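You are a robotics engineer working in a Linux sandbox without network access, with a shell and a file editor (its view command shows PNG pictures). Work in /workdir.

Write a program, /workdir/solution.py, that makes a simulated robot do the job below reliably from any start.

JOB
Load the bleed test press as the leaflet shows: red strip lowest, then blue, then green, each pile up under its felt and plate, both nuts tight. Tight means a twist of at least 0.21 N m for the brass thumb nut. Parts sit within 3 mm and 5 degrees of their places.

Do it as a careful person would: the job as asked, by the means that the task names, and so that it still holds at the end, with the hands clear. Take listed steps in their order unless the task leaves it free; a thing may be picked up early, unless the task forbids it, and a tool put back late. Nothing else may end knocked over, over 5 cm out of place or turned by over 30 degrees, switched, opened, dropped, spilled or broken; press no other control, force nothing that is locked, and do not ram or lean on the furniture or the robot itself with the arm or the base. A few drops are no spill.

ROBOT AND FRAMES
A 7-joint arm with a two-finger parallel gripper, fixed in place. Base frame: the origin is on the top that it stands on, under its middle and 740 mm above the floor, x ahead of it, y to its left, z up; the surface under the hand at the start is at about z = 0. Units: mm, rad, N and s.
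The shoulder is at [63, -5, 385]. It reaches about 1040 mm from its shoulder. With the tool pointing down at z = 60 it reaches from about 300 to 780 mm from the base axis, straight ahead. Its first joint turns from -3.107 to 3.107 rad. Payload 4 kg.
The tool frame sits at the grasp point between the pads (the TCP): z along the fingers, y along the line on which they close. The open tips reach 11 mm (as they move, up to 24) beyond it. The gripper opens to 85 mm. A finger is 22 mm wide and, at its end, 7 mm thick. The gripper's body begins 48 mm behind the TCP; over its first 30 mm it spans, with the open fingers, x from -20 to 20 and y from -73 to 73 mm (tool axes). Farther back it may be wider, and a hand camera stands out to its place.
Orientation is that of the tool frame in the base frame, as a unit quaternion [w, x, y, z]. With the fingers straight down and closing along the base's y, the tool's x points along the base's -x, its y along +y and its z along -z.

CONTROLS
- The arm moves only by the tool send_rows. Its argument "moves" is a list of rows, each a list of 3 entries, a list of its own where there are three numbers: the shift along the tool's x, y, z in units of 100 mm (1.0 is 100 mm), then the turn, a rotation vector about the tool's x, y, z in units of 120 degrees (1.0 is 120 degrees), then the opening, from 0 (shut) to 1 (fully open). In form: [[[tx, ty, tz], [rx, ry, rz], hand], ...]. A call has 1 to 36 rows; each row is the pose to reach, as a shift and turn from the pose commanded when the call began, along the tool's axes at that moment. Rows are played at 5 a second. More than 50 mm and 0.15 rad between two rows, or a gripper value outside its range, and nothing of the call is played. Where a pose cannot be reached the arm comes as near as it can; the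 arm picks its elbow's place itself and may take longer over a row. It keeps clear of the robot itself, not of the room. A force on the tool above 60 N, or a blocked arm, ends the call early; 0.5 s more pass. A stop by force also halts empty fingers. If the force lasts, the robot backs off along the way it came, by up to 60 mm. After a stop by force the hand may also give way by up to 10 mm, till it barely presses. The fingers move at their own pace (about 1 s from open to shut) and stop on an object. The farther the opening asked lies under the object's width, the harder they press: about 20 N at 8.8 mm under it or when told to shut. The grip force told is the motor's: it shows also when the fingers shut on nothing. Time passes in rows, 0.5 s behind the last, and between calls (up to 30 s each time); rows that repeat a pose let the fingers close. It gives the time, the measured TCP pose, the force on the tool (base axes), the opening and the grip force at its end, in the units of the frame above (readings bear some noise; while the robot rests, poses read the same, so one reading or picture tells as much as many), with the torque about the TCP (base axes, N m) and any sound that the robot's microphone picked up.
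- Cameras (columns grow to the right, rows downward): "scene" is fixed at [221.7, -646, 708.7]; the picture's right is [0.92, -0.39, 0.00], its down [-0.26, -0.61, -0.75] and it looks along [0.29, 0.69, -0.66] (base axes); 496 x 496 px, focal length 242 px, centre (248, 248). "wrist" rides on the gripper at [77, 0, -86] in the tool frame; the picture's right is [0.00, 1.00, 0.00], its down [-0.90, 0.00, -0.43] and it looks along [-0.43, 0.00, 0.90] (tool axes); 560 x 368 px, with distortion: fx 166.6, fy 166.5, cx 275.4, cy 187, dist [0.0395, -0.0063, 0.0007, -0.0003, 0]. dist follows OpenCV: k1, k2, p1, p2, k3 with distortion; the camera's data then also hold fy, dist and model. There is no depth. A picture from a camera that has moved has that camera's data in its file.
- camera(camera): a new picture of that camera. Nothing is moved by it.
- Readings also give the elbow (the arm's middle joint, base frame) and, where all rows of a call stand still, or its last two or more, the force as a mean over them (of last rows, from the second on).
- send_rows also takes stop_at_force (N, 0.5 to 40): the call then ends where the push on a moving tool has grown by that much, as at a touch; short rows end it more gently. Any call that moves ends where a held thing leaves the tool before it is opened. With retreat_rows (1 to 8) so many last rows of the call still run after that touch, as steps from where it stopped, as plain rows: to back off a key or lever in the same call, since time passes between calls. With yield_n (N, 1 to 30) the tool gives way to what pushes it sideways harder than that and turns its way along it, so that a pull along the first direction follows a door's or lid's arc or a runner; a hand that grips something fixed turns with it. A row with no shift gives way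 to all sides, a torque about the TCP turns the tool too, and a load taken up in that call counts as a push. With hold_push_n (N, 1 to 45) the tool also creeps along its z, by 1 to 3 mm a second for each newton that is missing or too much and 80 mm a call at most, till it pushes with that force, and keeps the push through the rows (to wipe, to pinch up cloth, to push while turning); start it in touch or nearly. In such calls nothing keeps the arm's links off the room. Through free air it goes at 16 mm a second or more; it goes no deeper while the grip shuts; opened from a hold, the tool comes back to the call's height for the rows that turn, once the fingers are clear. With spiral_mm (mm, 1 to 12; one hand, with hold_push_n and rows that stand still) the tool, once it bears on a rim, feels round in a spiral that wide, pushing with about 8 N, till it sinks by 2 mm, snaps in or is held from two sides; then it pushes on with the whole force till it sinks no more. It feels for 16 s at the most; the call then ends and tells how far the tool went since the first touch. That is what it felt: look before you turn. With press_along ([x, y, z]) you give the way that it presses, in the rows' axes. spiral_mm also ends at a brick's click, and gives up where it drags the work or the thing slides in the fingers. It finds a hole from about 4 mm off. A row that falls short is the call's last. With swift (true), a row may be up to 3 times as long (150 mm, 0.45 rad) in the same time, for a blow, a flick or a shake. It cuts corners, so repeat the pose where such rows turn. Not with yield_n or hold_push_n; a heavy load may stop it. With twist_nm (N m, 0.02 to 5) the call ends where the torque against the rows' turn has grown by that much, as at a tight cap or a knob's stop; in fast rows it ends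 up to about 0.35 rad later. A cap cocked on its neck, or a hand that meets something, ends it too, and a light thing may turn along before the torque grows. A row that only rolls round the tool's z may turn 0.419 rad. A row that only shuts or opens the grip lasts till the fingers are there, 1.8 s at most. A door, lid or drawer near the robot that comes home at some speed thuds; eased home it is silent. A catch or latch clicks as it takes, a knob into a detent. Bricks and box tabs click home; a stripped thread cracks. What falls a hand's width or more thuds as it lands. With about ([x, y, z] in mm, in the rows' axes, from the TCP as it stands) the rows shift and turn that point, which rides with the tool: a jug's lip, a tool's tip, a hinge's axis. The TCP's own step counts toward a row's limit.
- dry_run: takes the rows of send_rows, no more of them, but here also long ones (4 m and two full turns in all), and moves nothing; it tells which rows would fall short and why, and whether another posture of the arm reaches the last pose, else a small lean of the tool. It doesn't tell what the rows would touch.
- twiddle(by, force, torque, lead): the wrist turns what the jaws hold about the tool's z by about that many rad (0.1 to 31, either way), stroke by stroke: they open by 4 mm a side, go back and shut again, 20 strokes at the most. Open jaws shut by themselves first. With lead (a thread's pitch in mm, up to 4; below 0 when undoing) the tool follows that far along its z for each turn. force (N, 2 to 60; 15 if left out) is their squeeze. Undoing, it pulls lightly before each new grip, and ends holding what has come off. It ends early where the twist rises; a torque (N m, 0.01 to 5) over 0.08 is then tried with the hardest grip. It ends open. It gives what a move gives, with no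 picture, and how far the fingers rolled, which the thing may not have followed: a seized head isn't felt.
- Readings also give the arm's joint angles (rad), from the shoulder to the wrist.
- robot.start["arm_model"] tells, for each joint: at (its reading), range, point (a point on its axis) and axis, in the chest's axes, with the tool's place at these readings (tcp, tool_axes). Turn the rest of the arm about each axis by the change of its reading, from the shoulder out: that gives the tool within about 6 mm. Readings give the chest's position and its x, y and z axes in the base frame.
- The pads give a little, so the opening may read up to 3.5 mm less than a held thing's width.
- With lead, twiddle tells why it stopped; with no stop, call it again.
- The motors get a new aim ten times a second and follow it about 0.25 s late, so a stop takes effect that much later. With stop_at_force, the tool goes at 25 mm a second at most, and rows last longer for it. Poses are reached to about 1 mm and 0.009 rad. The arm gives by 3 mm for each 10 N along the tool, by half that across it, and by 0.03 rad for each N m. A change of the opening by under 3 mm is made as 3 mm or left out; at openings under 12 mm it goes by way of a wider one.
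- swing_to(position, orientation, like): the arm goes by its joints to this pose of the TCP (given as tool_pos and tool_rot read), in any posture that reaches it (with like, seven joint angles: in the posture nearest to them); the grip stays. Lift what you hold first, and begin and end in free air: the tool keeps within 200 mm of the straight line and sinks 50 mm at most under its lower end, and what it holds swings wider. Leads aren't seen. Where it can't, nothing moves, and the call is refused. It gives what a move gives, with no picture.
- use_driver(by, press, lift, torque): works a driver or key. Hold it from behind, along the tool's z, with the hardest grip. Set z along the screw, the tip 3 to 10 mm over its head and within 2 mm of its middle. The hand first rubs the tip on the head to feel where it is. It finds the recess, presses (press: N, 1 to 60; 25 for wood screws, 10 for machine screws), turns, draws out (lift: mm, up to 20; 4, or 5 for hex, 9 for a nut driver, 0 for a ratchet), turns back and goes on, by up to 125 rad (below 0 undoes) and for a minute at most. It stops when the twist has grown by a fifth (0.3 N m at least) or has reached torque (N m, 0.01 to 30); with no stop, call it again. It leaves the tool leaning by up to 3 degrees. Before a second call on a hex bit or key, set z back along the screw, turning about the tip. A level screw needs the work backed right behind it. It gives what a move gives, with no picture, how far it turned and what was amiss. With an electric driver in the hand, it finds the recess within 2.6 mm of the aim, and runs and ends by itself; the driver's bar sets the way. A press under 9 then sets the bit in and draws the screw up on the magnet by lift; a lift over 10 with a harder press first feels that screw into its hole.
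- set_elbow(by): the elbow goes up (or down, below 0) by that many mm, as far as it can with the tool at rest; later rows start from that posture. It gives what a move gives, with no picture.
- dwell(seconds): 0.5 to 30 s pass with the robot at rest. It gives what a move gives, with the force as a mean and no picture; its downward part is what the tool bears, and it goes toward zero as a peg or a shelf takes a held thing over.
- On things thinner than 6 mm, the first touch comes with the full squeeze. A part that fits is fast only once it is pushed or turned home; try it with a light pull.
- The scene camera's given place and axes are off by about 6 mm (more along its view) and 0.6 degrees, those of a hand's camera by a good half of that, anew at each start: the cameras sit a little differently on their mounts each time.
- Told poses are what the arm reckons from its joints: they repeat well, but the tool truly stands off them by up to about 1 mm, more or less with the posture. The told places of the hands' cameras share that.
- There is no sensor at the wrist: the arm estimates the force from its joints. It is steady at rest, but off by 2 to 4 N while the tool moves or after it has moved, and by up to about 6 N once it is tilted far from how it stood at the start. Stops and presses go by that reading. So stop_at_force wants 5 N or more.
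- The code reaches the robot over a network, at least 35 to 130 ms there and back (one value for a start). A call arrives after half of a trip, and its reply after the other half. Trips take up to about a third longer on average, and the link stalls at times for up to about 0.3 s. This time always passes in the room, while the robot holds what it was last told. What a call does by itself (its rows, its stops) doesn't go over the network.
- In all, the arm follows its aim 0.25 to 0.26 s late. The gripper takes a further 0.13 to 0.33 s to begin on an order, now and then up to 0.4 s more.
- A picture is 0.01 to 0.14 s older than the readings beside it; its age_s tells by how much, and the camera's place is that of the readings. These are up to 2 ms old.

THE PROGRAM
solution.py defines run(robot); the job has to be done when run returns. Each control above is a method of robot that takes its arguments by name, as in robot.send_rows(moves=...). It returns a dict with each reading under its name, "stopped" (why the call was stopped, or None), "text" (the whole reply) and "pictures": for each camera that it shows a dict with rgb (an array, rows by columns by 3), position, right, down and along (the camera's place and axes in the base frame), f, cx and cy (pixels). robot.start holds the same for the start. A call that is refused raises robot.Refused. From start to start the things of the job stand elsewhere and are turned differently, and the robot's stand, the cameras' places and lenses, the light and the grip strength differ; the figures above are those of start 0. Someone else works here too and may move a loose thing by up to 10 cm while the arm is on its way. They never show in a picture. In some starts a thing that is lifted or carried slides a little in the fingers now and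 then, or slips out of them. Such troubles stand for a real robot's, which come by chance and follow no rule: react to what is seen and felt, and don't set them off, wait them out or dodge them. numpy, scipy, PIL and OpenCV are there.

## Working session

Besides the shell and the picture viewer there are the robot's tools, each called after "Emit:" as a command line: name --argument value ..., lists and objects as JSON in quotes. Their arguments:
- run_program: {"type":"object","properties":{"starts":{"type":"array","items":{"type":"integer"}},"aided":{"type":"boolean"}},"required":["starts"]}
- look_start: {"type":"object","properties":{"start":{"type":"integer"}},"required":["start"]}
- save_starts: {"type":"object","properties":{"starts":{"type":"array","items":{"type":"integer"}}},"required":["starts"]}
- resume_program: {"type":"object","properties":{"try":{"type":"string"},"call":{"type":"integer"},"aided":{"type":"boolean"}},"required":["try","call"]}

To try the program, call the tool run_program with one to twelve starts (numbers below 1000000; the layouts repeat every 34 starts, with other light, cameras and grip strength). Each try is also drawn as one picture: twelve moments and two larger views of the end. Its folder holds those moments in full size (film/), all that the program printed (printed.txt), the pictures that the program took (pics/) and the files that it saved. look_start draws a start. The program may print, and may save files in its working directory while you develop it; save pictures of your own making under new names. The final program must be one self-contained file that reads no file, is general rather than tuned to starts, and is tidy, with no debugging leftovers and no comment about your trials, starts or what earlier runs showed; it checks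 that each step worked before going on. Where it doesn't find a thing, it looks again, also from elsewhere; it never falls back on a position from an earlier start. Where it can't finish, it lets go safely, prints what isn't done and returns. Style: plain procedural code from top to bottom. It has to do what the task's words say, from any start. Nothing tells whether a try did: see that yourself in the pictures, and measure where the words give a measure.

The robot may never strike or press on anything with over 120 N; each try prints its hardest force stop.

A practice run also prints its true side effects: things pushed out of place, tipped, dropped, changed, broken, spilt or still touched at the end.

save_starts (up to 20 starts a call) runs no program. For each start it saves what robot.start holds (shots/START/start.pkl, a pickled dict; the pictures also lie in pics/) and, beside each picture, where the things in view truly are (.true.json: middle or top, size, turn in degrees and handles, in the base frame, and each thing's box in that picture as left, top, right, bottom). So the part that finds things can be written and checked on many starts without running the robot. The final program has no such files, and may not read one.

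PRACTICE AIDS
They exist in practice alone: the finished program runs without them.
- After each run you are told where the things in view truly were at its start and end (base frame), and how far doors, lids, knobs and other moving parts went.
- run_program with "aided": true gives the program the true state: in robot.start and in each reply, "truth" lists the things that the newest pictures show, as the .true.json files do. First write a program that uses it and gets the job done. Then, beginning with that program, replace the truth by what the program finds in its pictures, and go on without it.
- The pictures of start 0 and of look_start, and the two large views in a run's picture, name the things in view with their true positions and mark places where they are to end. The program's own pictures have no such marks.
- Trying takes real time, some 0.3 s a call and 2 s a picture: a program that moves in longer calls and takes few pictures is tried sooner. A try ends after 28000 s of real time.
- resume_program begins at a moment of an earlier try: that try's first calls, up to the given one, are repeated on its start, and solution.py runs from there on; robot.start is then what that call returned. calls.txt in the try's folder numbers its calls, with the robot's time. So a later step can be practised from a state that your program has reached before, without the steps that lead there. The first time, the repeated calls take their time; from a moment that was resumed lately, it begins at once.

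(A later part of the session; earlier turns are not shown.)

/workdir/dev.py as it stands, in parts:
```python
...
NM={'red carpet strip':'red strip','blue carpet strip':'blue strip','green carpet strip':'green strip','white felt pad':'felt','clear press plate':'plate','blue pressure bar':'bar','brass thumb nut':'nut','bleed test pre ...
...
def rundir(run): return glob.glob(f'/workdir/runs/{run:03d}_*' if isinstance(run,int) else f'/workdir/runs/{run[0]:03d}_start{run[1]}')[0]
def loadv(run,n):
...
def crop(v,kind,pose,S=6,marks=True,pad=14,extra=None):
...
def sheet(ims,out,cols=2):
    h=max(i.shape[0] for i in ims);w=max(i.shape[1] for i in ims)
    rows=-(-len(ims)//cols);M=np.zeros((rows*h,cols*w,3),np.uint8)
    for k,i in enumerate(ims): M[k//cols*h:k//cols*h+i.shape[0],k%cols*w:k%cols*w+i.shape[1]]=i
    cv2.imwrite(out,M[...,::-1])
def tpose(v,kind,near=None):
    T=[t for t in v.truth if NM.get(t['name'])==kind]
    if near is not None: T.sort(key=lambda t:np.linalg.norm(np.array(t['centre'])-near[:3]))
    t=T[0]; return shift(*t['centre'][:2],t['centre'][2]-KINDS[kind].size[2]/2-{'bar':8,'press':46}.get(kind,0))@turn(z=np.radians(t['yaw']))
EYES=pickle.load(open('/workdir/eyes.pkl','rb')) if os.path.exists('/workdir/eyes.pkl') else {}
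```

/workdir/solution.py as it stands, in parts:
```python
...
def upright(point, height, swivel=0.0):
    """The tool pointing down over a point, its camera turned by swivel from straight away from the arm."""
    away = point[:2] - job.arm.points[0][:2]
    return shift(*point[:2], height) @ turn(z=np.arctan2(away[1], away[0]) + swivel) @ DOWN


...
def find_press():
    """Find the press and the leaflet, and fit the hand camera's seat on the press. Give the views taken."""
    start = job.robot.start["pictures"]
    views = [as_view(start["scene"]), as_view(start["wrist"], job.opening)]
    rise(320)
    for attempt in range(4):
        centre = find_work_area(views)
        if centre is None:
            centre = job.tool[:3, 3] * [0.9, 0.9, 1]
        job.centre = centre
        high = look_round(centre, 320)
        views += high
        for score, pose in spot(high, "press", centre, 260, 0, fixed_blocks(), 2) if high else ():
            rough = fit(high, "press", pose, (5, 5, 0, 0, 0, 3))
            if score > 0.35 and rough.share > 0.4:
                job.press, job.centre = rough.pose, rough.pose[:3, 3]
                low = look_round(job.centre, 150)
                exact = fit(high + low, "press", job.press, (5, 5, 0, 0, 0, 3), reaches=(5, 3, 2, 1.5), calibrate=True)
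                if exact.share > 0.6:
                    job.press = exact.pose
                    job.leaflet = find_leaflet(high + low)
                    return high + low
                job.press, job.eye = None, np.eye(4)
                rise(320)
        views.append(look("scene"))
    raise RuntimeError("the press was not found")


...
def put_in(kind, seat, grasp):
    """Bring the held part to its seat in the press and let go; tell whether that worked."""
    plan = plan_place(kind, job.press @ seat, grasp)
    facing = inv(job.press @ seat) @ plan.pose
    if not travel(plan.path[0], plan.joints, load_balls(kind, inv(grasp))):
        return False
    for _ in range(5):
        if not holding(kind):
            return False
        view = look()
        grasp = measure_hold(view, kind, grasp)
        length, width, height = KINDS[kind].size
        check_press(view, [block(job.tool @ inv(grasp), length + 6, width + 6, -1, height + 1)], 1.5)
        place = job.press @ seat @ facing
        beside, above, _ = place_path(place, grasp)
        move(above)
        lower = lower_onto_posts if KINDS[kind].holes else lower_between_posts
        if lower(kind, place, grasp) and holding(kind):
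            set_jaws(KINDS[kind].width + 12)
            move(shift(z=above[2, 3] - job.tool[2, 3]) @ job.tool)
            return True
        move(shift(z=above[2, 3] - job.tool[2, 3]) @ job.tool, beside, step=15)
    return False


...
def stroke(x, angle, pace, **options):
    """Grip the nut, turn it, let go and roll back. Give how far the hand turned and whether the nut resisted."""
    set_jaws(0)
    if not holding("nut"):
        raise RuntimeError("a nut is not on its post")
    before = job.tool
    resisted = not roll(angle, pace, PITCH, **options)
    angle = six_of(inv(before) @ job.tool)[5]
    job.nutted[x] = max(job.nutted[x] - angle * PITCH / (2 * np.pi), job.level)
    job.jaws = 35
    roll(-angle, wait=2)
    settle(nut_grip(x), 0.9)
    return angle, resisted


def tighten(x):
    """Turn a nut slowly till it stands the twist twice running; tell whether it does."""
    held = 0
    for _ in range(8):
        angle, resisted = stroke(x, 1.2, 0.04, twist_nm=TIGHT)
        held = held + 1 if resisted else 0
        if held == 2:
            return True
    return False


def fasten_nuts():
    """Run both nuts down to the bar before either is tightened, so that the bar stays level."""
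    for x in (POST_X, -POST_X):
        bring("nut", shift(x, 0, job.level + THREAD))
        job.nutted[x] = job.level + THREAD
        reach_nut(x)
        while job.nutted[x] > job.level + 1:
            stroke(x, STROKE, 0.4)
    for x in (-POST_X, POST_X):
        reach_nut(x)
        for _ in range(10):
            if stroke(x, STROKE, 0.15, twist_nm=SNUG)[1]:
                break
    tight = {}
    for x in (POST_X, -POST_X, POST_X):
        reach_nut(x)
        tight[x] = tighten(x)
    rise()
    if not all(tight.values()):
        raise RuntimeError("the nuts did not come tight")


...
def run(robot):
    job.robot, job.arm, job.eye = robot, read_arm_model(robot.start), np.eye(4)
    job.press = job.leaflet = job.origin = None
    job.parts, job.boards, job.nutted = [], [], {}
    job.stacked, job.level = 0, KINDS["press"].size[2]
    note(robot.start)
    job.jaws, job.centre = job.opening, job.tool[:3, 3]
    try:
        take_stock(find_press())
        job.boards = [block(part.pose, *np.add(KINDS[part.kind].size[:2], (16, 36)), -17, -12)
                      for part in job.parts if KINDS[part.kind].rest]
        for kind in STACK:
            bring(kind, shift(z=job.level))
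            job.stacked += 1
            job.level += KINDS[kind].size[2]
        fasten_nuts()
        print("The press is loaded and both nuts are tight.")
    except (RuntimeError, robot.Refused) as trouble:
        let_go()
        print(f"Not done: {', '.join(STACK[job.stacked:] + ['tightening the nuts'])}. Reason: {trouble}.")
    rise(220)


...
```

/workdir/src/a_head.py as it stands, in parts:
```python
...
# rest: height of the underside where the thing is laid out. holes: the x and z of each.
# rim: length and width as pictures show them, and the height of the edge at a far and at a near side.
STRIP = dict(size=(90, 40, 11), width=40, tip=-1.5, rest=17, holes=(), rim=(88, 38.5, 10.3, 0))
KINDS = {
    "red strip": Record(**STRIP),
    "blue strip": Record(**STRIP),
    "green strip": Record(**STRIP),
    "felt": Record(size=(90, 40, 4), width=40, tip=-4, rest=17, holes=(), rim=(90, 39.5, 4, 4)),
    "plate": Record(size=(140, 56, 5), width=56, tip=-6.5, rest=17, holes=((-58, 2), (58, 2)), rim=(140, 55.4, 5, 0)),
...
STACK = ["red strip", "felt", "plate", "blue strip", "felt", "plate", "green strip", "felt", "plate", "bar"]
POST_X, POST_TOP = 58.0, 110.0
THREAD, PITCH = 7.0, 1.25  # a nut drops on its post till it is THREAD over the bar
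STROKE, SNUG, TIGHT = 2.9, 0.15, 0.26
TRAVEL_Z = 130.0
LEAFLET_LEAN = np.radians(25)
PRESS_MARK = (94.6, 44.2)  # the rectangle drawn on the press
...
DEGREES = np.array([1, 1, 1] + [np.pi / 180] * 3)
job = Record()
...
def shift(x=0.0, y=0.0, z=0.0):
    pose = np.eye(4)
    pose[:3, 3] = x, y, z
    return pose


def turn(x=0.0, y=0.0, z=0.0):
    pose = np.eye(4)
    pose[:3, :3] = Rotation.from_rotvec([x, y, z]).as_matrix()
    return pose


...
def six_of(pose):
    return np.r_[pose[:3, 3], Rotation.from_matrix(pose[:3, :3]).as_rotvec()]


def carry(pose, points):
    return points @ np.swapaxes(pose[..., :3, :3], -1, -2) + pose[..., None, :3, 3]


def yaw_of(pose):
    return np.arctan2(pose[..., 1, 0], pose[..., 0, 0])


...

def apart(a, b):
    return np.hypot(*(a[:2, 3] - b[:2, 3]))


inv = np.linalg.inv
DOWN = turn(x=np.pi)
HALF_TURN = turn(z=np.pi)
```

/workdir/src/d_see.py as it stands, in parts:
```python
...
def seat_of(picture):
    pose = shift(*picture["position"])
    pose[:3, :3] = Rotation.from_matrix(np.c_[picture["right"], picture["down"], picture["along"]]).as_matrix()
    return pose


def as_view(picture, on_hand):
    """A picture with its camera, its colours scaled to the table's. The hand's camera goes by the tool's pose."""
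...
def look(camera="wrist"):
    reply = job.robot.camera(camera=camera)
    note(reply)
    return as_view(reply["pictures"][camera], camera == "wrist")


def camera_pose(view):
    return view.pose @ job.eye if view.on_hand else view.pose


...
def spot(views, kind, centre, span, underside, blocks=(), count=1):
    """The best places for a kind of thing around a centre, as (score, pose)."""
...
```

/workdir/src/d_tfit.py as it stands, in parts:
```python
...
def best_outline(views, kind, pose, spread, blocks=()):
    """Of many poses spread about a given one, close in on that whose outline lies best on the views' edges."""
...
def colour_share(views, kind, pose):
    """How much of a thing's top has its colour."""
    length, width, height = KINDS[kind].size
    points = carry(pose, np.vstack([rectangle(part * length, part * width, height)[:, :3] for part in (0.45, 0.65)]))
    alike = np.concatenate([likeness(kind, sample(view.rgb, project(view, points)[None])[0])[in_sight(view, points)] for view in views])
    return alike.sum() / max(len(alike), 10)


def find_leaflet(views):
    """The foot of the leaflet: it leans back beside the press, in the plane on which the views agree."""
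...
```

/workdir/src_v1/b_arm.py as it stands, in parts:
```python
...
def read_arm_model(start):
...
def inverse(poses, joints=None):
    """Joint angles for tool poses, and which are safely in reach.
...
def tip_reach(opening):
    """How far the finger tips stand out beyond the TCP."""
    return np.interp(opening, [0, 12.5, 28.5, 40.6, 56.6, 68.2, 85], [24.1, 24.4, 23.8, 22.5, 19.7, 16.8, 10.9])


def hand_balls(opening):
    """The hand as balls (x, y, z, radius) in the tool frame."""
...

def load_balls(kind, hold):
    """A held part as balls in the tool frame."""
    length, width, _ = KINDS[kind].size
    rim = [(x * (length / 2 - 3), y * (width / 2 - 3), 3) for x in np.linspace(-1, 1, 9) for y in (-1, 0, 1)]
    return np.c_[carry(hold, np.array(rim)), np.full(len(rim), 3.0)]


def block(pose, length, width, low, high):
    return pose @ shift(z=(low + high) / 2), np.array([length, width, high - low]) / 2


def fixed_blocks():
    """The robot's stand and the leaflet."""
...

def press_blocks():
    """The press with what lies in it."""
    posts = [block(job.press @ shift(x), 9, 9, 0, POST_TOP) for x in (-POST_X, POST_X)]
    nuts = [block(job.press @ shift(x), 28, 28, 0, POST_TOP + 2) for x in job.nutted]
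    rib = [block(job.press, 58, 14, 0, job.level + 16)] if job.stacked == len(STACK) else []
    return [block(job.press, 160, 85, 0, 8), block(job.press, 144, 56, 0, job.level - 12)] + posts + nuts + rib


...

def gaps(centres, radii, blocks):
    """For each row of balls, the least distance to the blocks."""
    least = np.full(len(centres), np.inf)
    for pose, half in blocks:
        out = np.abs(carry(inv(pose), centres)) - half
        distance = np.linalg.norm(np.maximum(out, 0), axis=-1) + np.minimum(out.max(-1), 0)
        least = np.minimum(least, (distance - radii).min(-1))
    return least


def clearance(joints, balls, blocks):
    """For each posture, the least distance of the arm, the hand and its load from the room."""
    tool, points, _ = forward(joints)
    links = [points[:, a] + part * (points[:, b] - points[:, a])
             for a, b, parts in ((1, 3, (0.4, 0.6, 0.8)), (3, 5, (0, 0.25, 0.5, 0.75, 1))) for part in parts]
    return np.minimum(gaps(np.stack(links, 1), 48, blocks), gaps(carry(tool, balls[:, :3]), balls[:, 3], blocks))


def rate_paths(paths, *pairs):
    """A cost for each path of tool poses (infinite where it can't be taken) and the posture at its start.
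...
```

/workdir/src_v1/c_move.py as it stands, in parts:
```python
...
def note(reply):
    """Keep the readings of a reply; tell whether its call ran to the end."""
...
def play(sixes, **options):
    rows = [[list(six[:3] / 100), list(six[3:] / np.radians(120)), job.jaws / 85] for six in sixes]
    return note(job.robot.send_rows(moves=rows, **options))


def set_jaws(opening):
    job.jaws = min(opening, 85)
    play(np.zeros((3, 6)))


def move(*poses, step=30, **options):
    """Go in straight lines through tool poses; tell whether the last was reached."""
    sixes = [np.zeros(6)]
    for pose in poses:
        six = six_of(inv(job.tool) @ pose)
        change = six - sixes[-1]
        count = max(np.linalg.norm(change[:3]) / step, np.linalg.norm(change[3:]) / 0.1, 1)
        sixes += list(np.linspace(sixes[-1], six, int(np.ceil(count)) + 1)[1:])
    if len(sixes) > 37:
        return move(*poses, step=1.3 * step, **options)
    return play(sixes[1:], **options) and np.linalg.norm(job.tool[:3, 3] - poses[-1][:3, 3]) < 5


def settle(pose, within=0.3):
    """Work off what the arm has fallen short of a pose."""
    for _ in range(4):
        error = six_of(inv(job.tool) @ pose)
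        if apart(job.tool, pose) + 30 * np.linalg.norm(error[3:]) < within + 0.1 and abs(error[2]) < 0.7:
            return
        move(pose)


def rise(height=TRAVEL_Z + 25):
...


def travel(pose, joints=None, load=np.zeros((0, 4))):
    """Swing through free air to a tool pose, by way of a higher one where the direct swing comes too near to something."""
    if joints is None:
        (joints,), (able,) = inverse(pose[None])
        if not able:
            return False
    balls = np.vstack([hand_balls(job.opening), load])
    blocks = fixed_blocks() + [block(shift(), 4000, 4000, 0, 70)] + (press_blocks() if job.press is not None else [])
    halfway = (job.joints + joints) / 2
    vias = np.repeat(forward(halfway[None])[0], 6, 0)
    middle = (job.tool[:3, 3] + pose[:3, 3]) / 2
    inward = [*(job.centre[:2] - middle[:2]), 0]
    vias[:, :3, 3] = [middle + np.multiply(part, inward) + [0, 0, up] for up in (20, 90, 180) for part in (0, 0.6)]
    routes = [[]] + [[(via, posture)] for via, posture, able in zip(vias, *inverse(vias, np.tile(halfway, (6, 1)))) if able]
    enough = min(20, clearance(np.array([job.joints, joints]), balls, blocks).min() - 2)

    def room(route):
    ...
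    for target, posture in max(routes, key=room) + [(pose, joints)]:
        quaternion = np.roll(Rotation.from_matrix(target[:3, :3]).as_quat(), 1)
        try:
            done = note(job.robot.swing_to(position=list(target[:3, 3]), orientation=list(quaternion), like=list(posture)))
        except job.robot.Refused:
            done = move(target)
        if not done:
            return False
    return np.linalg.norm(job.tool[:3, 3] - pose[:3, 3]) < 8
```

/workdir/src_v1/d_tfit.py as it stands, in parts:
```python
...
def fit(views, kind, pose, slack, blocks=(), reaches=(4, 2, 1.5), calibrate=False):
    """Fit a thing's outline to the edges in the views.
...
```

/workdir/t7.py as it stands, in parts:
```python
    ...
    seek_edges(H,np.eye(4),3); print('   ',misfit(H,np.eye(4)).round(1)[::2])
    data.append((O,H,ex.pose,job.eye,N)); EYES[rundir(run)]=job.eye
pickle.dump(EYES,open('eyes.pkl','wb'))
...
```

```bash
cd /workdir && python3 - <<'E'
s=open('src/a_head.py').read()
s=s.replace("STROKE, SNUG, TIGHT = 2.9, 0.15, 0.26\nTRAVEL_Z = 130.0\n","STROKE, SNUG, TIGHT = 2.9, 0.15, 0.26  # the hand's roll in one stroke on a nut, and twists in N m\nTRAVEL_Z, BESIDE = 132.0, 118.0  # how high a part is carried, and how far from the press it is looked at\n")
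s+='''

'''
s=s.rstrip('\n')+'\n\n\n'
s=s.replace('''def apart(a, b):
    return np.hypot(*(a[:2, 3] - b[:2, 3]))
''','''def apart(a, b):
    return np.hypot(*(a[:2, 3] - b[:2, 3]))


def distance(a, b):
    return np.linalg.norm(a[:3, 3] - b[:3, 3])
''')
s=s.replace("HALF_TURN = turn(z=np.pi)\n","HALF_TURN = turn(z=np.pi)\nNO_LOAD = np.zeros((0, 4))\n")
open('src/a_head.py','w').write(s)

s=open('src/b_arm.py').read()
s=s.replace('''def load_balls(kind, hold):
    """A held part as balls in the tool frame."""
    length, width, _ = KINDS[kind].size
    rim = [(x * (length / 2 - 3), y * (width / 2 - 3), 3) for x in np.linspace(-1, 1, 9) for y in (-1, 0, 1)]
    return np.c_[carry(hold, np.array(rim)), np.full(len(rim), 3.0)]
''','''def load_balls(kind, grasp):
    """A held part as balls in the tool frame."""
    length, width, _ = KINDS[kind].size
    rim = [(x * (length / 2 - 3), y * (width / 2 - 3), 3) for x in np.linspace(-1, 1, 9) for y in (-1, 0, 1)]
    return np.c_[carry(inv(grasp), np.array(rim)), np.ones(len(rim))]
''')
a=s.index('def press_blocks'); b=s.index('def gaps')
s=s[:a]+'''def post_blocks():
    return [block(job.press @ shift(x), 9, 9, 0, POST_TOP) for x in (-POST_X, POST_X)]


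def press_blocks():
    """The press with what lies in it."""
    if job.press is None:
        return []
    nuts = [block(job.press @ shift(x), 28, 28, 0, POST_TOP + 2) for x in job.nutted]
    rib = [block(job.press, 58, 14, 0, job.level + 16)] if job.stacked == len(STACK) else []
    return [block(job.press, 160, 85, 0, 12), block(job.press, 144, 56, 0, job.level - 19)] + post_blocks() + nuts + rib


def part_block(kind, pose, margin=0.0):
    length, width, height = KINDS[kind].size
    return block(pose, length + 2 * margin, width + 2 * margin, 0, height + 16 * (kind == "bar"))


def loose_blocks(part):
    """The other parts that still lie about and, for a part that lies lower than they, the boards."""
    return [part_block(other.kind, other.pose) for other in job.parts if other is not part] + job.boards * bool(part.pose[2, 3] < 5)


'''+s[b:]
s=s.rstrip('\n')+'\n\n\n'
open('src/b_arm.py','w').write(s)

s=open('src/c_move.py').read()
s=s.replace("and np.linalg.norm(job.tool[:3, 3] - poses[-1][:3, 3]) < 5","and distance(job.tool, poses[-1]) < 5")
s=s.replace("return np.linalg.norm(job.tool[:3, 3] - pose[:3, 3]) < 8","return distance(job.tool, pose) < 8")
s=s.replace('''def settle(''','''def feel_to(pose, step, force):
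    """Go gently down to a tool pose; tell whether it was reached. A touch counts when it comes twice at one place."""
    left, opening = np.inf, job.opening
    for extra in (0, 3, 3, 3):
        if extra:
            move(shift(z=2) @ job.tool)
        if move(pose, step=step, stop_at_force=force + extra):
            return True
        before, left = left, distance(job.tool, pose)
        if left > before - 1.2 or job.opening < opening - 3:
            break
    return False


def settle(''')
s=s.replace('''def travel(pose, joints=None, load=np.zeros((0, 4))):
    """Swing through free air to a tool pose, by way of a higher one where the direct swing comes too near to something."""
    if joints is None:
        (joints,), (able,) = inverse(pose[None])
        if not able:
            return False
    balls = np.vstack([hand_balls(job.opening), load])
    blocks = fixed_blocks() + [block(shift(), 4000, 4000, 0, 70)] + (press_blocks() if job.press is not None else [])
''','''def travel(pose, joints=None, load=NO_LOAD):
    """Swing through free air to a tool pose, by way of a higher one where the direct swing comes too near to something."""
    balls = np.vstack([hand_balls(job.opening), load])
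    blocks = fixed_blocks() + press_blocks() + [block(shift(), 4000, 4000, 0, 70)]
    if joints is None:
        (joints,), (able,) = inverse(pose[None])
        if not able or clearance(joints[None], balls, blocks)[0] < 5:
            return False
''')
s=s.rstrip('\n')+'\n\n\n'
open('src/c_move.py','w').write(s)
for f in ('d_see','d_tfit'):
    s=open(f'src/{f}.py').read(); open(f'src/{f}.py','w').write(s.rstrip('\n')+'\n\n\n')
E
cat > src/e_plan.py <<'E'
# ---------------------------------------------------------------- planning a part's way
# A grasp is the tool's pose in the frame of the part that it holds.

def grasp_on(part, lean, along):
    """A grasp as deep as the part's bed allows: one that lies on another part is taken no deeper than its underside."""
    spec, underside = KINDS[part.kind], part.pose[2, 3]
    tip = max(spec.tip, -1 - underside if underside < 19.5 else 0.8) + 10 * abs(np.sin(lean))
    return shift(along, 0, tip) @ turn(y=lean) @ DOWN @ shift(z=-tip_reach(spec.width))


def centred(grasp):
    """A grasp without the shift and the turns that the jaws take out."""
    return shift(grasp[0, 3], 0, grasp[2, 3]) @ turn(y=np.arctan2(-grasp[0, 2], -grasp[2, 2])) @ DOWN


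def tip_height(kind, grasp):
    """How high the lowest corner of the finger tips is over the held part's underside."""
    reach = tip_reach(KINDS[kind].width)
    return carry(grasp, np.array([(-10, 0, reach), (10, 0, reach)]))[:, 2].min()


def facings(kind):
    """The turns that leave a part the same."""
    count = 12 if kind == "nut" else 2
    return [turn(z=2 * np.pi * k / count) for k in range(count)]


def facing_like(kind, pose, other):
    return min((pose @ facing for facing in facings(kind)), key=lambda pose: abs(yaw_of(inv(other) @ pose)))


def pick_path(pose, grasp, sidestep):
    """From the height of travel down to a part, with a step along it where something overhangs."""
    aside = pose @ shift(sidestep, 0, 22)
    return [shift(z=max(TRAVEL_Z - aside[2, 3], 25)) @ aside @ grasp, shift(z=14) @ aside @ grasp,
            pose @ shift(z=22) @ grasp, pose @ grasp]


def away_from_leaflet():
    """The side of the press, as a sign along its y, that is free."""
    return -np.sign((inv(job.press) @ job.leaflet)[1, 3])


def place_path(pose, grasp):
    """From beside the press, where the camera sees both it and the held part, to the part's place."""
    above = shift(z=TRAVEL_Z - pose[2, 3]) @ pose @ grasp
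    return [shift(*BESIDE * away_from_leaflet() * job.press[:3, 1]) @ above, above, pose @ grasp]


def plan_place(kind, seat, grasp):
    seats = [seat, seat @ HALF_TURN]
    paths = [place_path(job.press @ seat, grasp) for seat in seats]
    costs, joints = rate_paths(paths, (hand_balls(KINDS[kind].width + 10), fixed_blocks() + press_blocks()))
    best = np.argmin(costs)
    return Record(cost=costs[best], path=paths[best], joints=joints[best], seat=seats[best])


def plan_pick(part, grasp):
    options = [(facing, sidestep) for facing in facings(part.kind) for sidestep in (0, 20, -20, 40, -40, 70, -70)]
    paths = [pick_path(part.pose @ facing, grasp, sidestep) for facing, sidestep in options]
    hand = hand_balls(KINDS[part.kind].width + 16)
    costs, joints = rate_paths(paths, (hand, fixed_blocks() + press_blocks() + loose_blocks(part)),
                               (hand[hand[:, 3] > 10], [block(shift(), 4000, 4000, -100, 0)]),
                               (load_balls(part.kind, grasp), fixed_blocks()))
    beside_press = apart(part.pose, job.press) < 220
    costs += [abs(sidestep) / (2 if beside_press else 20) for _, sidestep in options]
    best = np.argmin(costs)
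    facing, sidestep = options[best]
    return Record(cost=costs[best], path=paths[best], joints=joints[best], facing=facing, sidestep=sidestep, grasp=grasp)


def plan_move(part, seat):
    """The way to take a part so that it can go to its seat, leaning the hand no more than the arm needs."""
    alongs = {"plate": (0, 15, -15, 30, -30), "bar": (0, 12, -12), "nut": (0,)}.get(part.kind, (0, 12, -12, 24, -24))
    holds = sorted((0.6 * abs(lean) + 0.4 * abs(along), lean, along) for lean in range(-44, 45, 4) for along in alongs)
    best = Record(cost=np.inf)
    for effort, lean, along in holds:
        if effort > best.cost - 3:
            break
        plan = plan_pick(part, grasp_on(part, np.radians(lean), along))
        plan.cost += effort
        if plan.cost < best.cost:
            plan.cost += plan_place(part.kind, seat, plan.grasp).cost
            best = min(best, plan, key=lambda plan: plan.cost)
    return best


E
cat > src/f_steps.py <<'E'
# ---------------------------------------------------------------- taking stock

def upright(point, height, swivel=0.0):
    """The tool pointing down over a point, its camera turned by swivel from straight away from the arm."""
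    away = point[:2] - job.arm.points[0][:2]
    return shift(*point[:2], height) @ turn(z=np.arctan2(away[1], away[0]) + swivel) @ DOWN


def look_round(point, height):
    """Views with the camera on four sides of a point, from as near to it as the hand gets."""
    views = []
    for swivel in np.array([2.2, 0.75, -0.75, -2.2]) * (1 if job.joints[6] > 0 else -1):
        if any(travel(upright(point + part * (job.centre - point), height, swivel)) for part in (0, 0.2, 0.4, 0.6)):
            views.append(look())
    return views


def find_work_area(views):
    """The point between the specimens and the plates; where they don't show, one near the hand."""
    spots = [spot(views, kind, job.tool[:3, 3], 600, KINDS[kind].rest, fixed_blocks())[0] for kind in ("green strip", "plate")]
    if min(score for score, _ in spots) < 0.25 or apart(spots[0][1], spots[1][1]) > 750:
        return job.tool[:3, 3] * 0.9
    return (spots[0][1][:3, 3] + spots[1][1][:3, 3]) / 2


def seat_camera(views):
    """Fit the hand camera's seat on the open fingers. Give a view, in the tool frame, in which only they are dark."""
    bright = np.sort([view.rgb for view in views], 0)[-2]
    fingers = Record(**{**vars(views[0]), "rgb": bright, "pose": np.eye(4), "opening": None})
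    pose = best_outline([fingers], "fingers", np.eye(4), (4, 4, 7, 0, 0, 0))
    seen = fit([fingers], "fingers", pose, (3, 3, 3, 0, 0, 0.3))
    if seen.share > 0.7:
        job.eye = inv(seen.pose) @ job.eye
    return fingers


def find_press():
    """Find the press and the leaflet, and fit the hand camera's seat on the press. Give the views taken."""
    start = job.robot.start["pictures"]
    views = [as_view(start["scene"], False), as_view(start["wrist"], True)]
    set_jaws(85)
    for _ in range(4):
        rise(320)
        job.centre = find_work_area(views)
        high = look_round(job.centre, 320)
        fingers = seat_camera(high) if len(high) > 1 else None
        for score, pose in spot(high, "press", job.centre, 260, 0, fixed_blocks(), 2) if fingers else ():
            rough = fit(high, "press", pose, (5, 5, 0, 0, 0, 3))
            if score > 0.35 and rough.share > 0.3:
                job.press, job.centre, eye = rough.pose, rough.pose[:3, 3], job.eye
                low = look_round(job.centre, 150)
                exact = fit(high + low, "press", job.press, (5, 5, 0, 0, 0, 3), (), (4, 3, 2, 1.5), fingers)
                if exact.share > 0.7:
                    job.press = exact.pose
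                    job.leaflet = find_leaflet(high + low)
                    return high + low
                job.press, job.eye = None, eye
                break
        views = high + [look("scene")]
    raise RuntimeError("the press was not found")


def overlaps(pose, other, kind):
    length, width, _ = KINDS[kind].size
    x, y, _ = np.abs((inv(other) @ pose)[:3, 3])
    return x < length / 2 + 4 and y < width / 2 + 4


def take_stock(views):
    """Note where the parts are laid out, and the boards under them."""
    wanted = STACK + ["nut", "nut"]
    for kind in sorted(set(wanted)):
        count = wanted.count(kind)
        for score, pose in spot(views, kind, job.centre, 470, KINDS[kind].rest, fixed_blocks(), count + 3):
            taken = overlaps(pose, job.press, "press") or any(overlaps(pose, part.pose, part.kind) for part in job.parts)
            if score > 0.3 and not taken and count:
                job.parts.append(Record(kind=kind, pose=pose))
                count -= 1
    job.boards = [block(part.pose, KINDS[part.kind].size[0], KINDS[part.kind].size[1] + 20, -17, -12)
                  for part in job.parts if KINDS[part.kind].rest]


# ---------------------------------------------------------------- looking again

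def see_press(views, pose, hidden=()):
    stack = [block(pose, 142, 56, 19, job.level)] * (job.stacked > 2) + [block(pose, 92, 42, 19, job.level)] * (job.stacked > 0)
    return fit(views, "press", pose, (3, 3, 0, 0, 0, 2), stack + list(hidden))


def follow_press(view, hidden=()):
    """Follow the press, should it have shifted a little; tell whether the view shows it."""
    seen = see_press([view], job.press, hidden)
    if seen.share > 0.5 and apart(seen.pose, job.press) + 60 * abs(yaw_of(inv(job.press) @ seen.pose)) > 1.8:
        job.press = seen.pose
    return seen.share > 0.4


def survey_press():
    """Measure the press anew from all sides, wherever it has been moved to. Give the views taken."""
    rise(175)
    set_jaws(85)
    for _ in range(3):
        views = look_round(job.centre, 175)
        seen = see_press(views, job.press)
        if seen.share > 0.6:
            job.press, job.centre = seen.pose, seen.pose[:3, 3]
            return views
        views += look_round(job.centre, 300)
        fits = [see_press(views, facing_like("press", pose, job.press)) for _, pose in spot(views, "press", job.centre, 160, 0, (), 3)]
        job.press = max(fits + [seen], key=lambda seen: seen.share).pose
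        job.centre = job.press[:3, 3]
    raise RuntimeError("the press was lost from sight")


def see_part(views, kind, pose, spread):
    """Fit a part that lies within a spread of a pose. Its merit tells how well both its edges and its colour agree."""
    blocks = post_blocks() if kind != "nut" else ()
    slack = np.minimum(spread, 3) * [1, 1, 1, 1, 1, kind != "nut"]
    seen = fit(views, kind, best_outline(views, kind, pose, np.array(spread) * (slack > 0), blocks), slack, blocks)
    seen.merit = seen.share * min(1.5 * colour_share(views, kind, seen.pose), 1)
    return seen


def is_known(kind, pose):
    """Whether a part at this pose would be another of its kind, loose or put in before."""
    others = [part.pose for part in job.parts if part.kind == kind]
    others += [job.press @ shift(x, 0, height) for x, height in job.nutted.items() if kind == "nut"]
    buried = apart(pose, job.press) < 12 and pose[2, 3] < job.level - 4
    return buried or any(apart(pose, other) < 12 and abs(pose[2, 3] - other[2, 3]) < 3.5 + 6 * (kind == "nut") for other in others)


def search_near(views, kind, point):
    """The pose of a stray part that lies near a point in whatever way, or None."""
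    undersides = {0, 9, 18, 27} | ({job.level, job.level + 8} if np.linalg.norm(point[:2] - job.centre[:2]) < 200 else set())
    spots = [pose for z in undersides for score, pose in spot(views, kind, point, 130, z, fixed_blocks(), 3) if score > 0.15]
    fits = [see_part(views, kind, pose, (3, 3, 4, 8, 6, 3)) for pose in spots]
    fits = [seen for seen in fits if seen.merit > 0.35 and seen.pose[2, 3] > -3 and not is_known(kind, seen.pose)]
    return max(fits, key=lambda seen: seen.merit).pose if fits else None


def search_widely(kind):
    """Look over the whole table for a stray part, and closely at the likeliest places."""
    views = look_round(job.centre, 320) + [look("scene")]
    for x, y in ((-220, 40), (0, 180), (220, 40)):
        if travel(upright((job.press @ shift(x, y * away_from_leaflet()))[:3, 3], 320)):
            views.append(look())
    spots = [found for z in (0, 17) for found in spot(views, kind, job.centre, 470, z, fixed_blocks(), 6)]
    tried = [part.pose for part in job.parts]
    for score, pose in sorted(spots, key=lambda found: -found[0]):
        if score > 0.15 and all(apart(pose, other) > 20 for other in tried) and len(tried) < len(job.parts) + 4:
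            tried.append(pose)
            found = search_near(look_round(pose[:3, 3], 175), kind, pose[:3, 3])
            if found is not None:
                return found
    raise RuntimeError(f"a {kind} was not found")


def find_again(part, views):
    """Find a part that isn't where it was meant to be, beginning where it was last known and with views of the press."""
    point = part.pose[:3, 3]
    found = search_near(views if apart(part.pose, job.press) < 40 else look_round(point, 175), part.kind, point)
    part.pose = found if found is not None else search_widely(part.kind)


def at_seat(kind, pose, seat):
    off = six_of(inv(job.press @ seat) @ facing_like(kind, pose, job.press)) / DEGREES
    if KINDS[kind].holes:
        return np.hypot(*off[:2]) < 2.5 and abs(off[2]) < 4 and np.hypot(*off[3:5]) < 6
    return np.hypot(*off[:2]) < 2.1 and abs(off[2]) < 3 and np.linalg.norm(off[3:]) < 3.5


def askew_top(views):
    """The strip or felt on top of the stack, if the views show that it has shifted."""
    kind = STACK[job.stacked - 1]
    if job.stacked and not KINDS[kind].holes:
        seat = shift(z=job.level - KINDS[kind].size[2])
        seen = see_part(views, kind, job.press @ seat, (4, 4, 0, 0, 0, 4))
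        if seen.merit > 0.5 and not at_seat(kind, seen.pose, seat):
            return Record(kind=kind, pose=seen.pose)
    return None


# ---------------------------------------------------------------- picking up

def locate(part, spread):
    """Measure where a part lies under the hand; tell whether it is there."""
    seen = see_part([look()], part.kind, part.pose, (spread, spread, 0, 0, 0, 3))
    if seen.merit > 0.3:
        part.pose = seen.pose
    return seen.merit > 0.3


def holding(part):
    """Whether the fingers still hold the part, whose pose is noted as long as they do and where they lose it."""
    part.pose = job.tool @ inv(part.grasp)
    return abs(job.opening - KINDS[part.kind].width) < 4


def pick_up(part, seat):
    """Take up a part so that it can go to its seat in the press; tell whether that worked."""
    spec = KINDS[part.kind]
    set_jaws(spec.width + 16)
    plan = plan_move(part, seat)
    if plan.cost == np.inf or not travel(plan.path[0], plan.joints) or not locate(part, 5):
        return False
    plan = plan_move(part, seat)
    if plan.cost == np.inf or not travel(plan.path[0], plan.joints):
        return False
    if not (move(*plan.path[1:3]) and locate(part, 2)):
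        move(*plan.path[1::-1])
        return False
    pose = part.pose @ plan.facing
    path = pick_path(pose, plan.grasp, plan.sidestep)
    settle(path[2], 0.6)
    # The tips move forward as the jaws shut, so the open ones first feel whether there is room for that.
    growth = shift(z=tip_reach(spec.width) - tip_reach(job.opening) + 0.8)
    if not feel_to(path[3] @ growth, 2, 7):
        path[3] = path[3] @ shift(z=min((inv(path[3] @ growth) @ job.tool)[2, 3], 0))
    settle(path[3], 0.8)
    part.grasp = centred(inv(pose) @ job.tool)
    if tip_height(part.kind, part.grasp) < spec.size[2] + 16 * (part.kind == "bar") - 1.8:
        set_jaws(spec.width - 10 if spec.width > 20 else 0)
        if holding(part):
            part.home = part.home if part.home is not None else part.pose
            job.held = part
            return move(*path[2::-1], step=20) and holding(part)
        set_jaws(spec.width + 16)
    move(*path[2::-1])
    return False


def measure_hold(view, part):
    """Note the grasp that the picture shows, since a part may slide and tip in the fingers."""
    kind, pose = part.kind, job.tool @ inv(part.grasp)
    loose = fit([view], kind, best_outline([view], kind, pose, (5, 0, 4, 3, 6, 0)), (3, 0.4, 3, 3, 4, 0.4))
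    firm = fit([view], kind, best_outline([view], kind, pose, (4, 0, 0, 0, 0, 0)), (3, 0.4, 0.2, 0, 0.2, 0.4), (), (2.5, 1.5))
    seen = loose if loose.share > max(firm.share + 0.18, 0.5) else firm
    if seen.share > 0.35:
        part.grasp = centred(inv(seen.pose) @ job.tool)


def let_go():
    """Lay a part that is still held back where it came from, or else on the table under the hand, and lift the hand."""
    part, job.held = job.held, None
    if part is not None and holding(part):
        rise(TRAVEL_Z + 10)
        plan = plan_pick(Record(kind=part.kind, pose=part.home), part.grasp)
        path = plan.path
        if plan.cost == np.inf or not travel(path[0], plan.joints, load_balls(part.kind, part.grasp)):
            path = pick_path(shift(*part.pose[:2, 3]) @ turn(z=yaw_of(part.pose)), part.grasp, 0)
        if holding(part) and feel_to(path[1], 5, 8) and move(path[2]):
            feel_to(shift(z=0.5) @ path[3], 2, 6)
        holding(part)
        set_jaws(KINDS[part.kind].width + 12)
        move(*[pose for pose in path[2::-1] if pose[2, 3] > job.tool[2, 3] - 1] or [job.tool])
    rise()


# ---------------------------------------------------------------- putting in

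def lower_onto_posts(part, place, search):
    """Thread a held part's holes over the posts and lower it to its place; tell whether it got there."""
    def down_to(height):
        return shift(z=height - place[2, 3]) @ place @ part.grasp

    move(down_to(POST_TOP + 8), step=10)
    settle(down_to(POST_TOP + 8), 0.2)
    if not feel_to(down_to(POST_TOP - 7), 1, 6):
        if not (search and holding(part)):
            return False
        play(np.zeros((3, 6)), hold_push_n=8, spiral_mm=4, press_along=list(-job.tool[2, :3]))
        place = shift(*(job.tool @ inv(part.grasp))[:2, 3] - place[:2, 3]) @ place
        if not feel_to(down_to(POST_TOP - 10), 1, 6):
            return False
    if part.kind == "nut":
        move(down_to(place[2, 3] - 2), step=1, stop_at_force=6)
    elif feel_to(down_to(place[2, 3] + 7), 3.5, 8):
        move(down_to(place[2, 3] + 0.5), step=1.2, stop_at_force=7)
    return job.tool[2, 3] < down_to(place[2, 3] + 9)[2, 3]


def lower_between_posts(part, place):
    """Lower a held strip or felt till it, or the finger tips, are just over its bed; tell whether it got there."""
    lowest = shift(z=0.8 - min(tip_height(part.kind, part.grasp), 0)) @ place @ part.grasp
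    move(shift(z=POST_TOP + 10 - place[2, 3]) @ place @ part.grasp)
    if not feel_to(shift(z=7) @ lowest, 5, 8):
        return False
    settle(shift(z=7) @ lowest)
    move(lowest, step=1, stop_at_force=7)
    return True


def put_in(part, seat):
    """Bring the held part to its seat in the press and let go; tell whether that worked."""
    kind = part.kind
    for attempt in range(5):
        plan, planned = plan_place(kind, seat, part.grasp), part.grasp
        if plan.cost == np.inf or not travel(plan.path[0], plan.joints, load_balls(kind, planned)) or not holding(part):
            return False
        view = look()
        measure_hold(view, part)
        ready = follow_press(view, [part_block(kind, job.tool @ inv(part.grasp), 3)]) and askew_top([view]) is None
        if not ready and not part.checked:
            part.checked = True
            return False
        if abs(six_of(inv(planned) @ part.grasp)[4]) > np.radians(4):
            continue
        place = job.press @ plan.seat
        above = place_path(place, part.grasp)[1]
        if not move(above):
            return False
        there = lower_onto_posts(part, place, attempt > 0) if KINDS[kind].holes else lower_between_posts(part, place)
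        if not holding(part):
            return False
        if there:
            job.held = None
            set_jaws(KINDS[kind].width + 12)
        move(shift(z=above[2, 3] - job.tool[2, 3]) @ job.tool, step=30 if there else 8)
        if there:
            return True
    return False


def lies_right(part, seat):
    """Look whether a strip or felt has come to lie on its seat; the posts see to that for the other parts."""
    if KINDS[part.kind].holes:
        return True
    seen = see_part([look()], part.kind, job.press @ seat, (3, 3, 0, 0, 0, 3))
    return seen.merit > 0.35 and at_seat(part.kind, seen.pose, seat)


def choose(kind, seat):
    """Of the parts of a kind, the one that is easiest to take."""
    parts = [part for part in job.parts if part.kind == kind]
    if not parts:
        return Record(kind=kind, pose=search_widely(kind))
    part = min(parts, key=lambda part: plan_move(part, seat).cost) if parts[1:] else parts[0]
    job.parts = [other for other in job.parts if other is not part]
    return part


def bring(part, seat):
    """Get a part to its seat in the press, finding it again whenever it has been moved or has slipped away."""
    part.home, part.checked = None, False
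    for _ in range(8):
        if pick_up(part, seat) and put_in(part, seat) and lies_right(part, seat):
            return
        let_go()
        views = survey_press()
        find_again(part, views)
        if at_seat(part.kind, part.pose, seat):
            return
        if apart(part.pose, job.press) < 90:
            part.checked = False
            continue
        top = askew_top(views)
        if top is not None:
            job.stacked, job.level = job.stacked - 1, job.level - KINDS[top.kind].size[2]
            stack(top)
    raise RuntimeError(f"a {part.kind} could not be put in")


def stack(part):
    bring(part, shift(z=job.level))
    job.stacked, job.level = job.stacked + 1, job.level + KINDS[part.kind].size[2]


# ---------------------------------------------------------------- the nuts

def nut_grip(x):
    """The tool's pose around the knurl of the nut on a post, rolled back for a stroke."""
    return upright((job.press @ shift(x))[:3, 3], job.nutted[x] + 6 + tip_reach(28), STROKE / 2)


def roll(angle, pace=0.4, lead=0.0, wait=0, **options):
    angles = np.r_[np.zeros(wait), np.linspace(0, angle, int(abs(angle) / pace + 0.99) + 1)[1:]]
    return play([np.array([0, 0, lead * angle / (2 * np.pi), 0, 0, angle]) for angle in angles], **options)


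def look_at_nut(x):
    """Go over a post and note how high its nut sits."""
    rise()
    set_jaws(35)
    for last in (False, True):
        if not travel(upright((job.press @ shift(x))[:3, 3], 160)):
            raise RuntimeError("a post is out of reach")
        view = look()
        pressed = follow_press(view)
        seen = see_part([view], "nut", job.press @ shift(x, 0, job.nutted[x]), (0.5, 0.5, 3, 0, 0, 0))
        if seen.merit > 0.4 and (pressed or last):
            job.nutted[x] = np.clip(seen.pose[2, 3], job.level, job.level + THREAD)
            return
        survey_press()
        set_jaws(35)
    raise RuntimeError("a nut is not on its post")


def reach_nut(x):
    look_at_nut(x)
    roll(-STROKE / 2)
    if not feel_to(nut_grip(x), 4, 8) and distance(job.tool, nut_grip(x)) > 4:
        raise RuntimeError("the fingers found no room around a nut")
    settle(nut_grip(x))


def stroke(x, angle, pace, **options):
    """Grip the nut, turn it, let go and roll back; tell whether it resisted."""
    if abs(job.joints[2]) > 0.8:
        reach_nut(x)
    set_jaws(0)
    if abs(job.opening - KINDS["nut"].width) > 4:
        raise RuntimeError("a nut is not on its post")
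    before = job.tool
    resisted = not roll(angle, pace, PITCH, **options)
    angle = six_of(inv(before) @ job.tool)[5]
    job.nutted[x] = max(job.nutted[x] - angle * PITCH / (2 * np.pi), job.level)
    job.jaws = 35
    roll(-angle, wait=2)
    settle(nut_grip(x), 0.9)
    return resisted


def run_down(x):
    """Turn a nut down its post till it is seen to be close over the bar."""
    for _ in range(4):
        reach_nut(x)
        if job.nutted[x] < job.level + 2.5:
            return
        while job.nutted[x] > job.level + 1.2:
            stroke(x, STROKE, 0.4)
    raise RuntimeError("a nut does not go down its post")


def tighten(x):
    """Turn a nut slowly till it stands the twist twice running; tell whether it does."""
    reach_nut(x)
    held = 0
    for _ in range(10):
        held = held + 1 if stroke(x, 1.2, 0.04, twist_nm=TIGHT) else 0
        if held == 2:
            return True
    return False


def fasten_nuts():
    """Run both nuts down to the bar before either is tightened, so that the bar stays level."""
    for x in (POST_X, -POST_X):
        seat = shift(x, 0, job.level + THREAD)
        bring(choose("nut", seat), seat)
        job.nutted[x] = job.level + THREAD
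        run_down(x)
        for _ in range(8):
            if stroke(x, STROKE, 0.15, twist_nm=SNUG):
                break
    tight = {x: tighten(x) for x in (POST_X, -POST_X, POST_X)}
    rise()
    if not all(tight.values()):
        raise RuntimeError("the nuts did not come tight")


# ---------------------------------------------------------------- the job

def run(robot):
    job.robot, job.arm = robot, read_arm_model(robot.start)
    note(robot.start)
    job.eye = inv(job.tool) @ seat_of(robot.start["pictures"]["wrist"])
    job.press = job.leaflet = job.held = None
    job.parts, job.boards, job.nutted = [], [], {}
    job.stacked, job.level = 0, KINDS["press"].size[2]
    try:
        take_stock(find_press())
        for kind in STACK:
            stack(choose(kind, shift(z=job.level)))
        fasten_nuts()
        print("The press is loaded and both nuts are tight.")
    except (RuntimeError, robot.Refused) as trouble:
        let_go()
        print(f"Not done: {', '.join(STACK[job.stacked:] + ['tightening the nuts'])}. Reason: {trouble}.")
    rise(220)
E
cat > t12.py <<'E'
from dev import *
import collections
rng=np.random.default_rng(1)
for run in ((15,0),(17,2),(17,9),(17,18)):
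    L=collections.defaultdict(list)
    for n in range(len(glob.glob(rundir(run)+'/v*.pkl'))):
        v=loadv(run,n); job.eye=EYES[rundir(run)]
        if v.by[0]=='locate':
            T=[t for t in v.truth if t['name'] in NM and NM[t['name']]!='press']
            t=min(T,key=lambda t:np.linalg.norm(np.array(t['centre'])[:2]-(job.tool@shift(z=140))[:2,3])); k=NM[t['name']]
            if t['tilt']>1: continue
            P=tpose(v,k,np.array(t['centre'])); P[2,3]=KINDS[k].rest if abs(P[2,3]-KINDS[k].rest)<2 else P[2,3]
            for a in rng.uniform(0,6.3,3):
                r=see_part([v],k,P@shift(8*np.cos(a),8*np.sin(a))@turn(z=rng.normal()*0.04),(5,5,0,0,0,3))
                L['loc '+k.split()[-1]].append([apart(r.pose,P),r.merit])
            r=see_part([v],k,P@shift(10,35 if k=='nut' else 30),(5,5,0,0,0,3)); L['false '+k.split()[-1]].append([apart(r.pose,P),-r.merit])
        if v.by[0]=='lies_right' and job.stacked<10 and not KINDS[STACK[job.stacked]].holes or v.by[0]=='put_in' and 0<job.stacked<10 and not KINDS[STACK[job.stacked-1]].holes:
            k=STACK[job.stacked-(v.by[0]=='put_in')]; z=job.level-(v.by[0]=='put_in')*KINDS[k].size[2]
            P=tpose(v,k,np.r_[job.press[:2,3],z]); r=see_part([v],k,job.press@shift(z=z),(3,3,0,0,0,3) if v.by[0]=='lies_right' else (4,4,0,0,0,4))
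            d=(r.pose[:2,3]-job.press[:2,3])-(P[:2,3]-tpose(v,'press')[:2,3])
            L[v.by[0]+k.split()[-1]].append([np.linalg.norm(d),r.merit])
        if v.by[0]=='reach_nut':
            x=58*np.sign((inv(job.press)@job.tool)[0,3]); P=tpose(v,'nut',(job.press@shift(x,0,96))[:3,3])
            for z in (88,95):
                r=see_part([v],'nut',job.press@shift(x,0,z),(0.5,0.5,3,0,0,0)); L['nutz'].append([abs(r.pose[2,3]-P[2,3]),r.merit])
    print(run,'  '.join('%s %.1f/%.1f m%.2f'%(k,np.mean(L[k],0)[0],np.max(L[k],0)[0],np.min(L[k],0)[1]) for k in sorted(L)))
E
python3 t12.py
```

```text
(15, 0) false bar 27.2/27.2 m-0.24  false felt 31.2/41.5 m-0.25  false nut 18.1/18.2 m-0.23  false plate 29.1/30.3 m-0.17  false strip 17.4/29.4 m-0.68  lies_rightfelt 1.0/1.4 m0.71  lies_rightstrip 1.3/1.9 m0.88  loc bar 0.2/0.2 m0.89  loc felt 0.5/0.8 m0.62  loc nut 0.6/0.7 m0.57  loc plate 0.4/0.8 m0.64  loc strip 1.1/3.6 m0.00  nutz 0.7/1.7 m0.50  put_infelt 0.6/1.1 m0.95  put_instrip 1.2/1.7 m0.71
(17, 2) false bar 25.9/25.9 m-0.21  false felt 31.0/40.5 m-0.59  false nut 28.3/39.5 m-0.17  false plate 27.7/32.6 m-0.38  false strip 21.6/28.7 m-0.51  lies_rightfelt 0.9/1.5 m0.81  lies_rightstrip 1.6/1.8 m0.77  loc bar 0.4/0.4 m0.94  loc felt 1.0/1.1 m0.58  loc nut 1.0/1.4 m0.79  loc plate 0.6/0.7 m0.68  loc strip 1.4/1.9 m0.50  nutz 0.4/0.8 m0.43  put_infelt 1.0/1.3 m0.50  put_instrip 1.1/1.5 m0.62
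(17, 9) false bar 28.2/28.2 m-0.28  false felt 27.0/39.1 m-0.54  false nut 17.6/18.1 m-0.33  false plate 32.5/32.9 m-0.21  false strip 24.6/39.3 m-0.63  lies_rightfelt 1.9/2.3 m0.75  lies_rightstrip 0.9/1.3 m0.71  loc bar 0.3/0.3 m0.81  loc felt 0.4/0.6 m0.92  loc nut 0.7/0.8 m0.79  loc plate 0.7/1.0 m0.71  loc strip 0.8/1.2 m0.69  nutz 2.5/3.4 m0.43  put_infelt 1.3/1.7 m0.46  put_instrip 1.9/2.6 m0.94
(17, 18) false felt 15.4/18.8 m-0.42  false plate 32.7/33.7 m-0.25  false strip 13.7/23.8 m-0.75  lies_rightfelt 2.1/2.2 m0.75  lies_rightstrip 1.7/2.1 m1.00  loc felt 0.5/0.7 m1.00  loc plate 0.4/0.6 m0.86  loc strip 0.6/0.8 m0.75  put_infelt 1.8/2.2 m0.62  put_instrip 1.5/1.8 m0.94
```

```bash
cd /workdir && sed -i "s/EYES\[rundir(run)\]=job.eye/EYES[rundir(run)]=job.eye; EYES[run]=ex.pose/" t7.py && python3 t7.py >/dev/null && python3 - <<'E'
s=open('t12.py').read()
s=s.replace("job.eye=EYES[rundir(run)]","job.eye=EYES[rundir(run)]; job.press=EYES[run]")
s=s.replace("L['false '+k.split()[-1]].append([apart(r.pose,P),-r.merit])","L['false '+k.split()[-1]].append([apart(r.pose,P),-r.merit*(apart(r.pose,P)>3)]); (r.merit>.45 and apart(r.pose,P)>3) and ims.append(crop(v,k,r.pose,3,pad=30))")
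s=s.replace("rng=","ims=[];rng=")
s=s.replace(".append([np.linalg.norm(d),r.merit])",".append([np.linalg.norm(d),r.merit]); D[v.by[0]+k.split()[-1]].append(job.press[:2,:2].T@d*np.sign((inv(job.press)@camera_pose(v))[:2,3]))")
s=s.replace("ims=[];","D=collections.defaultdict(list);ims=[];")
s+="print({k:(np.mean(D[k],0),np.std(D[k],0)) for k in D}); sheet(ims,'pics/a.png',5)\n"
open('t12.py','w').write(s)
E
python3 t12.py
```

```text
(15, 0) false bar 27.2/27.2 m-0.24  false felt 31.2/41.5 m-0.25  false nut 18.1/18.3 m-0.23  false plate 29.8/31.7 m-0.17  false strip 17.4/29.4 m-0.61  lies_rightfelt 0.5/0.7 m0.71  lies_rightstrip 0.8/1.3 m0.88  loc bar 0.2/0.2 m0.89  loc felt 0.5/0.8 m0.62  loc nut 0.6/0.7 m0.57  loc plate 0.4/0.8 m0.64  loc strip 1.3/3.6 m0.00  nutz 0.7/2.0 m0.50  put_infelt 0.9/1.1 m0.95  put_instrip 1.2/1.6 m0.71
(17, 2) false bar 26.0/26.0 m-0.21  false felt 31.0/40.5 m-0.59  false nut 28.3/39.5 m-0.17  false plate 18.5/28.4 m-0.50  false strip 21.1/28.7 m-0.49  lies_rightfelt 0.9/1.5 m0.81  lies_rightstrip 0.7/0.9 m0.77  loc bar 0.4/0.4 m0.94  loc felt 0.9/1.1 m0.58  loc nut 1.1/1.4 m0.79  loc plate 0.6/0.7 m0.68  loc strip 1.4/1.9 m0.50  nutz 0.7/1.4 m0.43  put_infelt 1.2/1.5 m0.50  put_instrip 0.7/1.0 m0.62
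(17, 9) false bar 28.2/28.2 m-0.28  false felt 27.4/40.8 m-0.54  false nut 17.6/18.1 m-0.33  false plate 32.5/32.9 m-0.21  false strip 24.3/38.6 m-0.63  lies_rightfelt 0.5/0.7 m0.75  lies_rightstrip 1.1/1.2 m0.75  loc bar 0.3/0.3 m0.81  loc felt 0.4/0.6 m0.96  loc nut 0.7/0.8 m0.79  loc plate 0.7/1.0 m0.71  loc strip 0.8/1.2 m0.69  nutz 0.9/1.6 m0.29  put_infelt 0.5/1.5 m0.48  put_instrip 1.2/1.7 m0.94
(17, 18) false felt 22.3/38.5 m-0.42  false plate 32.7/33.6 m-0.23  false strip 13.6/23.6 m-0.75  lies_rightfelt 0.9/1.0 m0.75  lies_rightstrip 0.9/1.3 m1.00  loc felt 0.5/0.7 m1.00  loc plate 0.4/0.6 m0.86  loc strip 0.6/0.8 m0.75  put_infelt 0.5/0.9 m0.62  put_instrip 0.7/1.1 m0.94
{'lies_rightstrip': (array([0.55, 0.28]), array([0.44, 0.53])), 'put_instrip': (array([0.76, 0.3 ]), array([0.51, 0.54])), 'lies_rightfelt': (array([-0.16,  0.07]), array([0.52, 0.51])), 'put_infelt': (array([0.16, 0.23]), array([0.43, 0.64]))}
```

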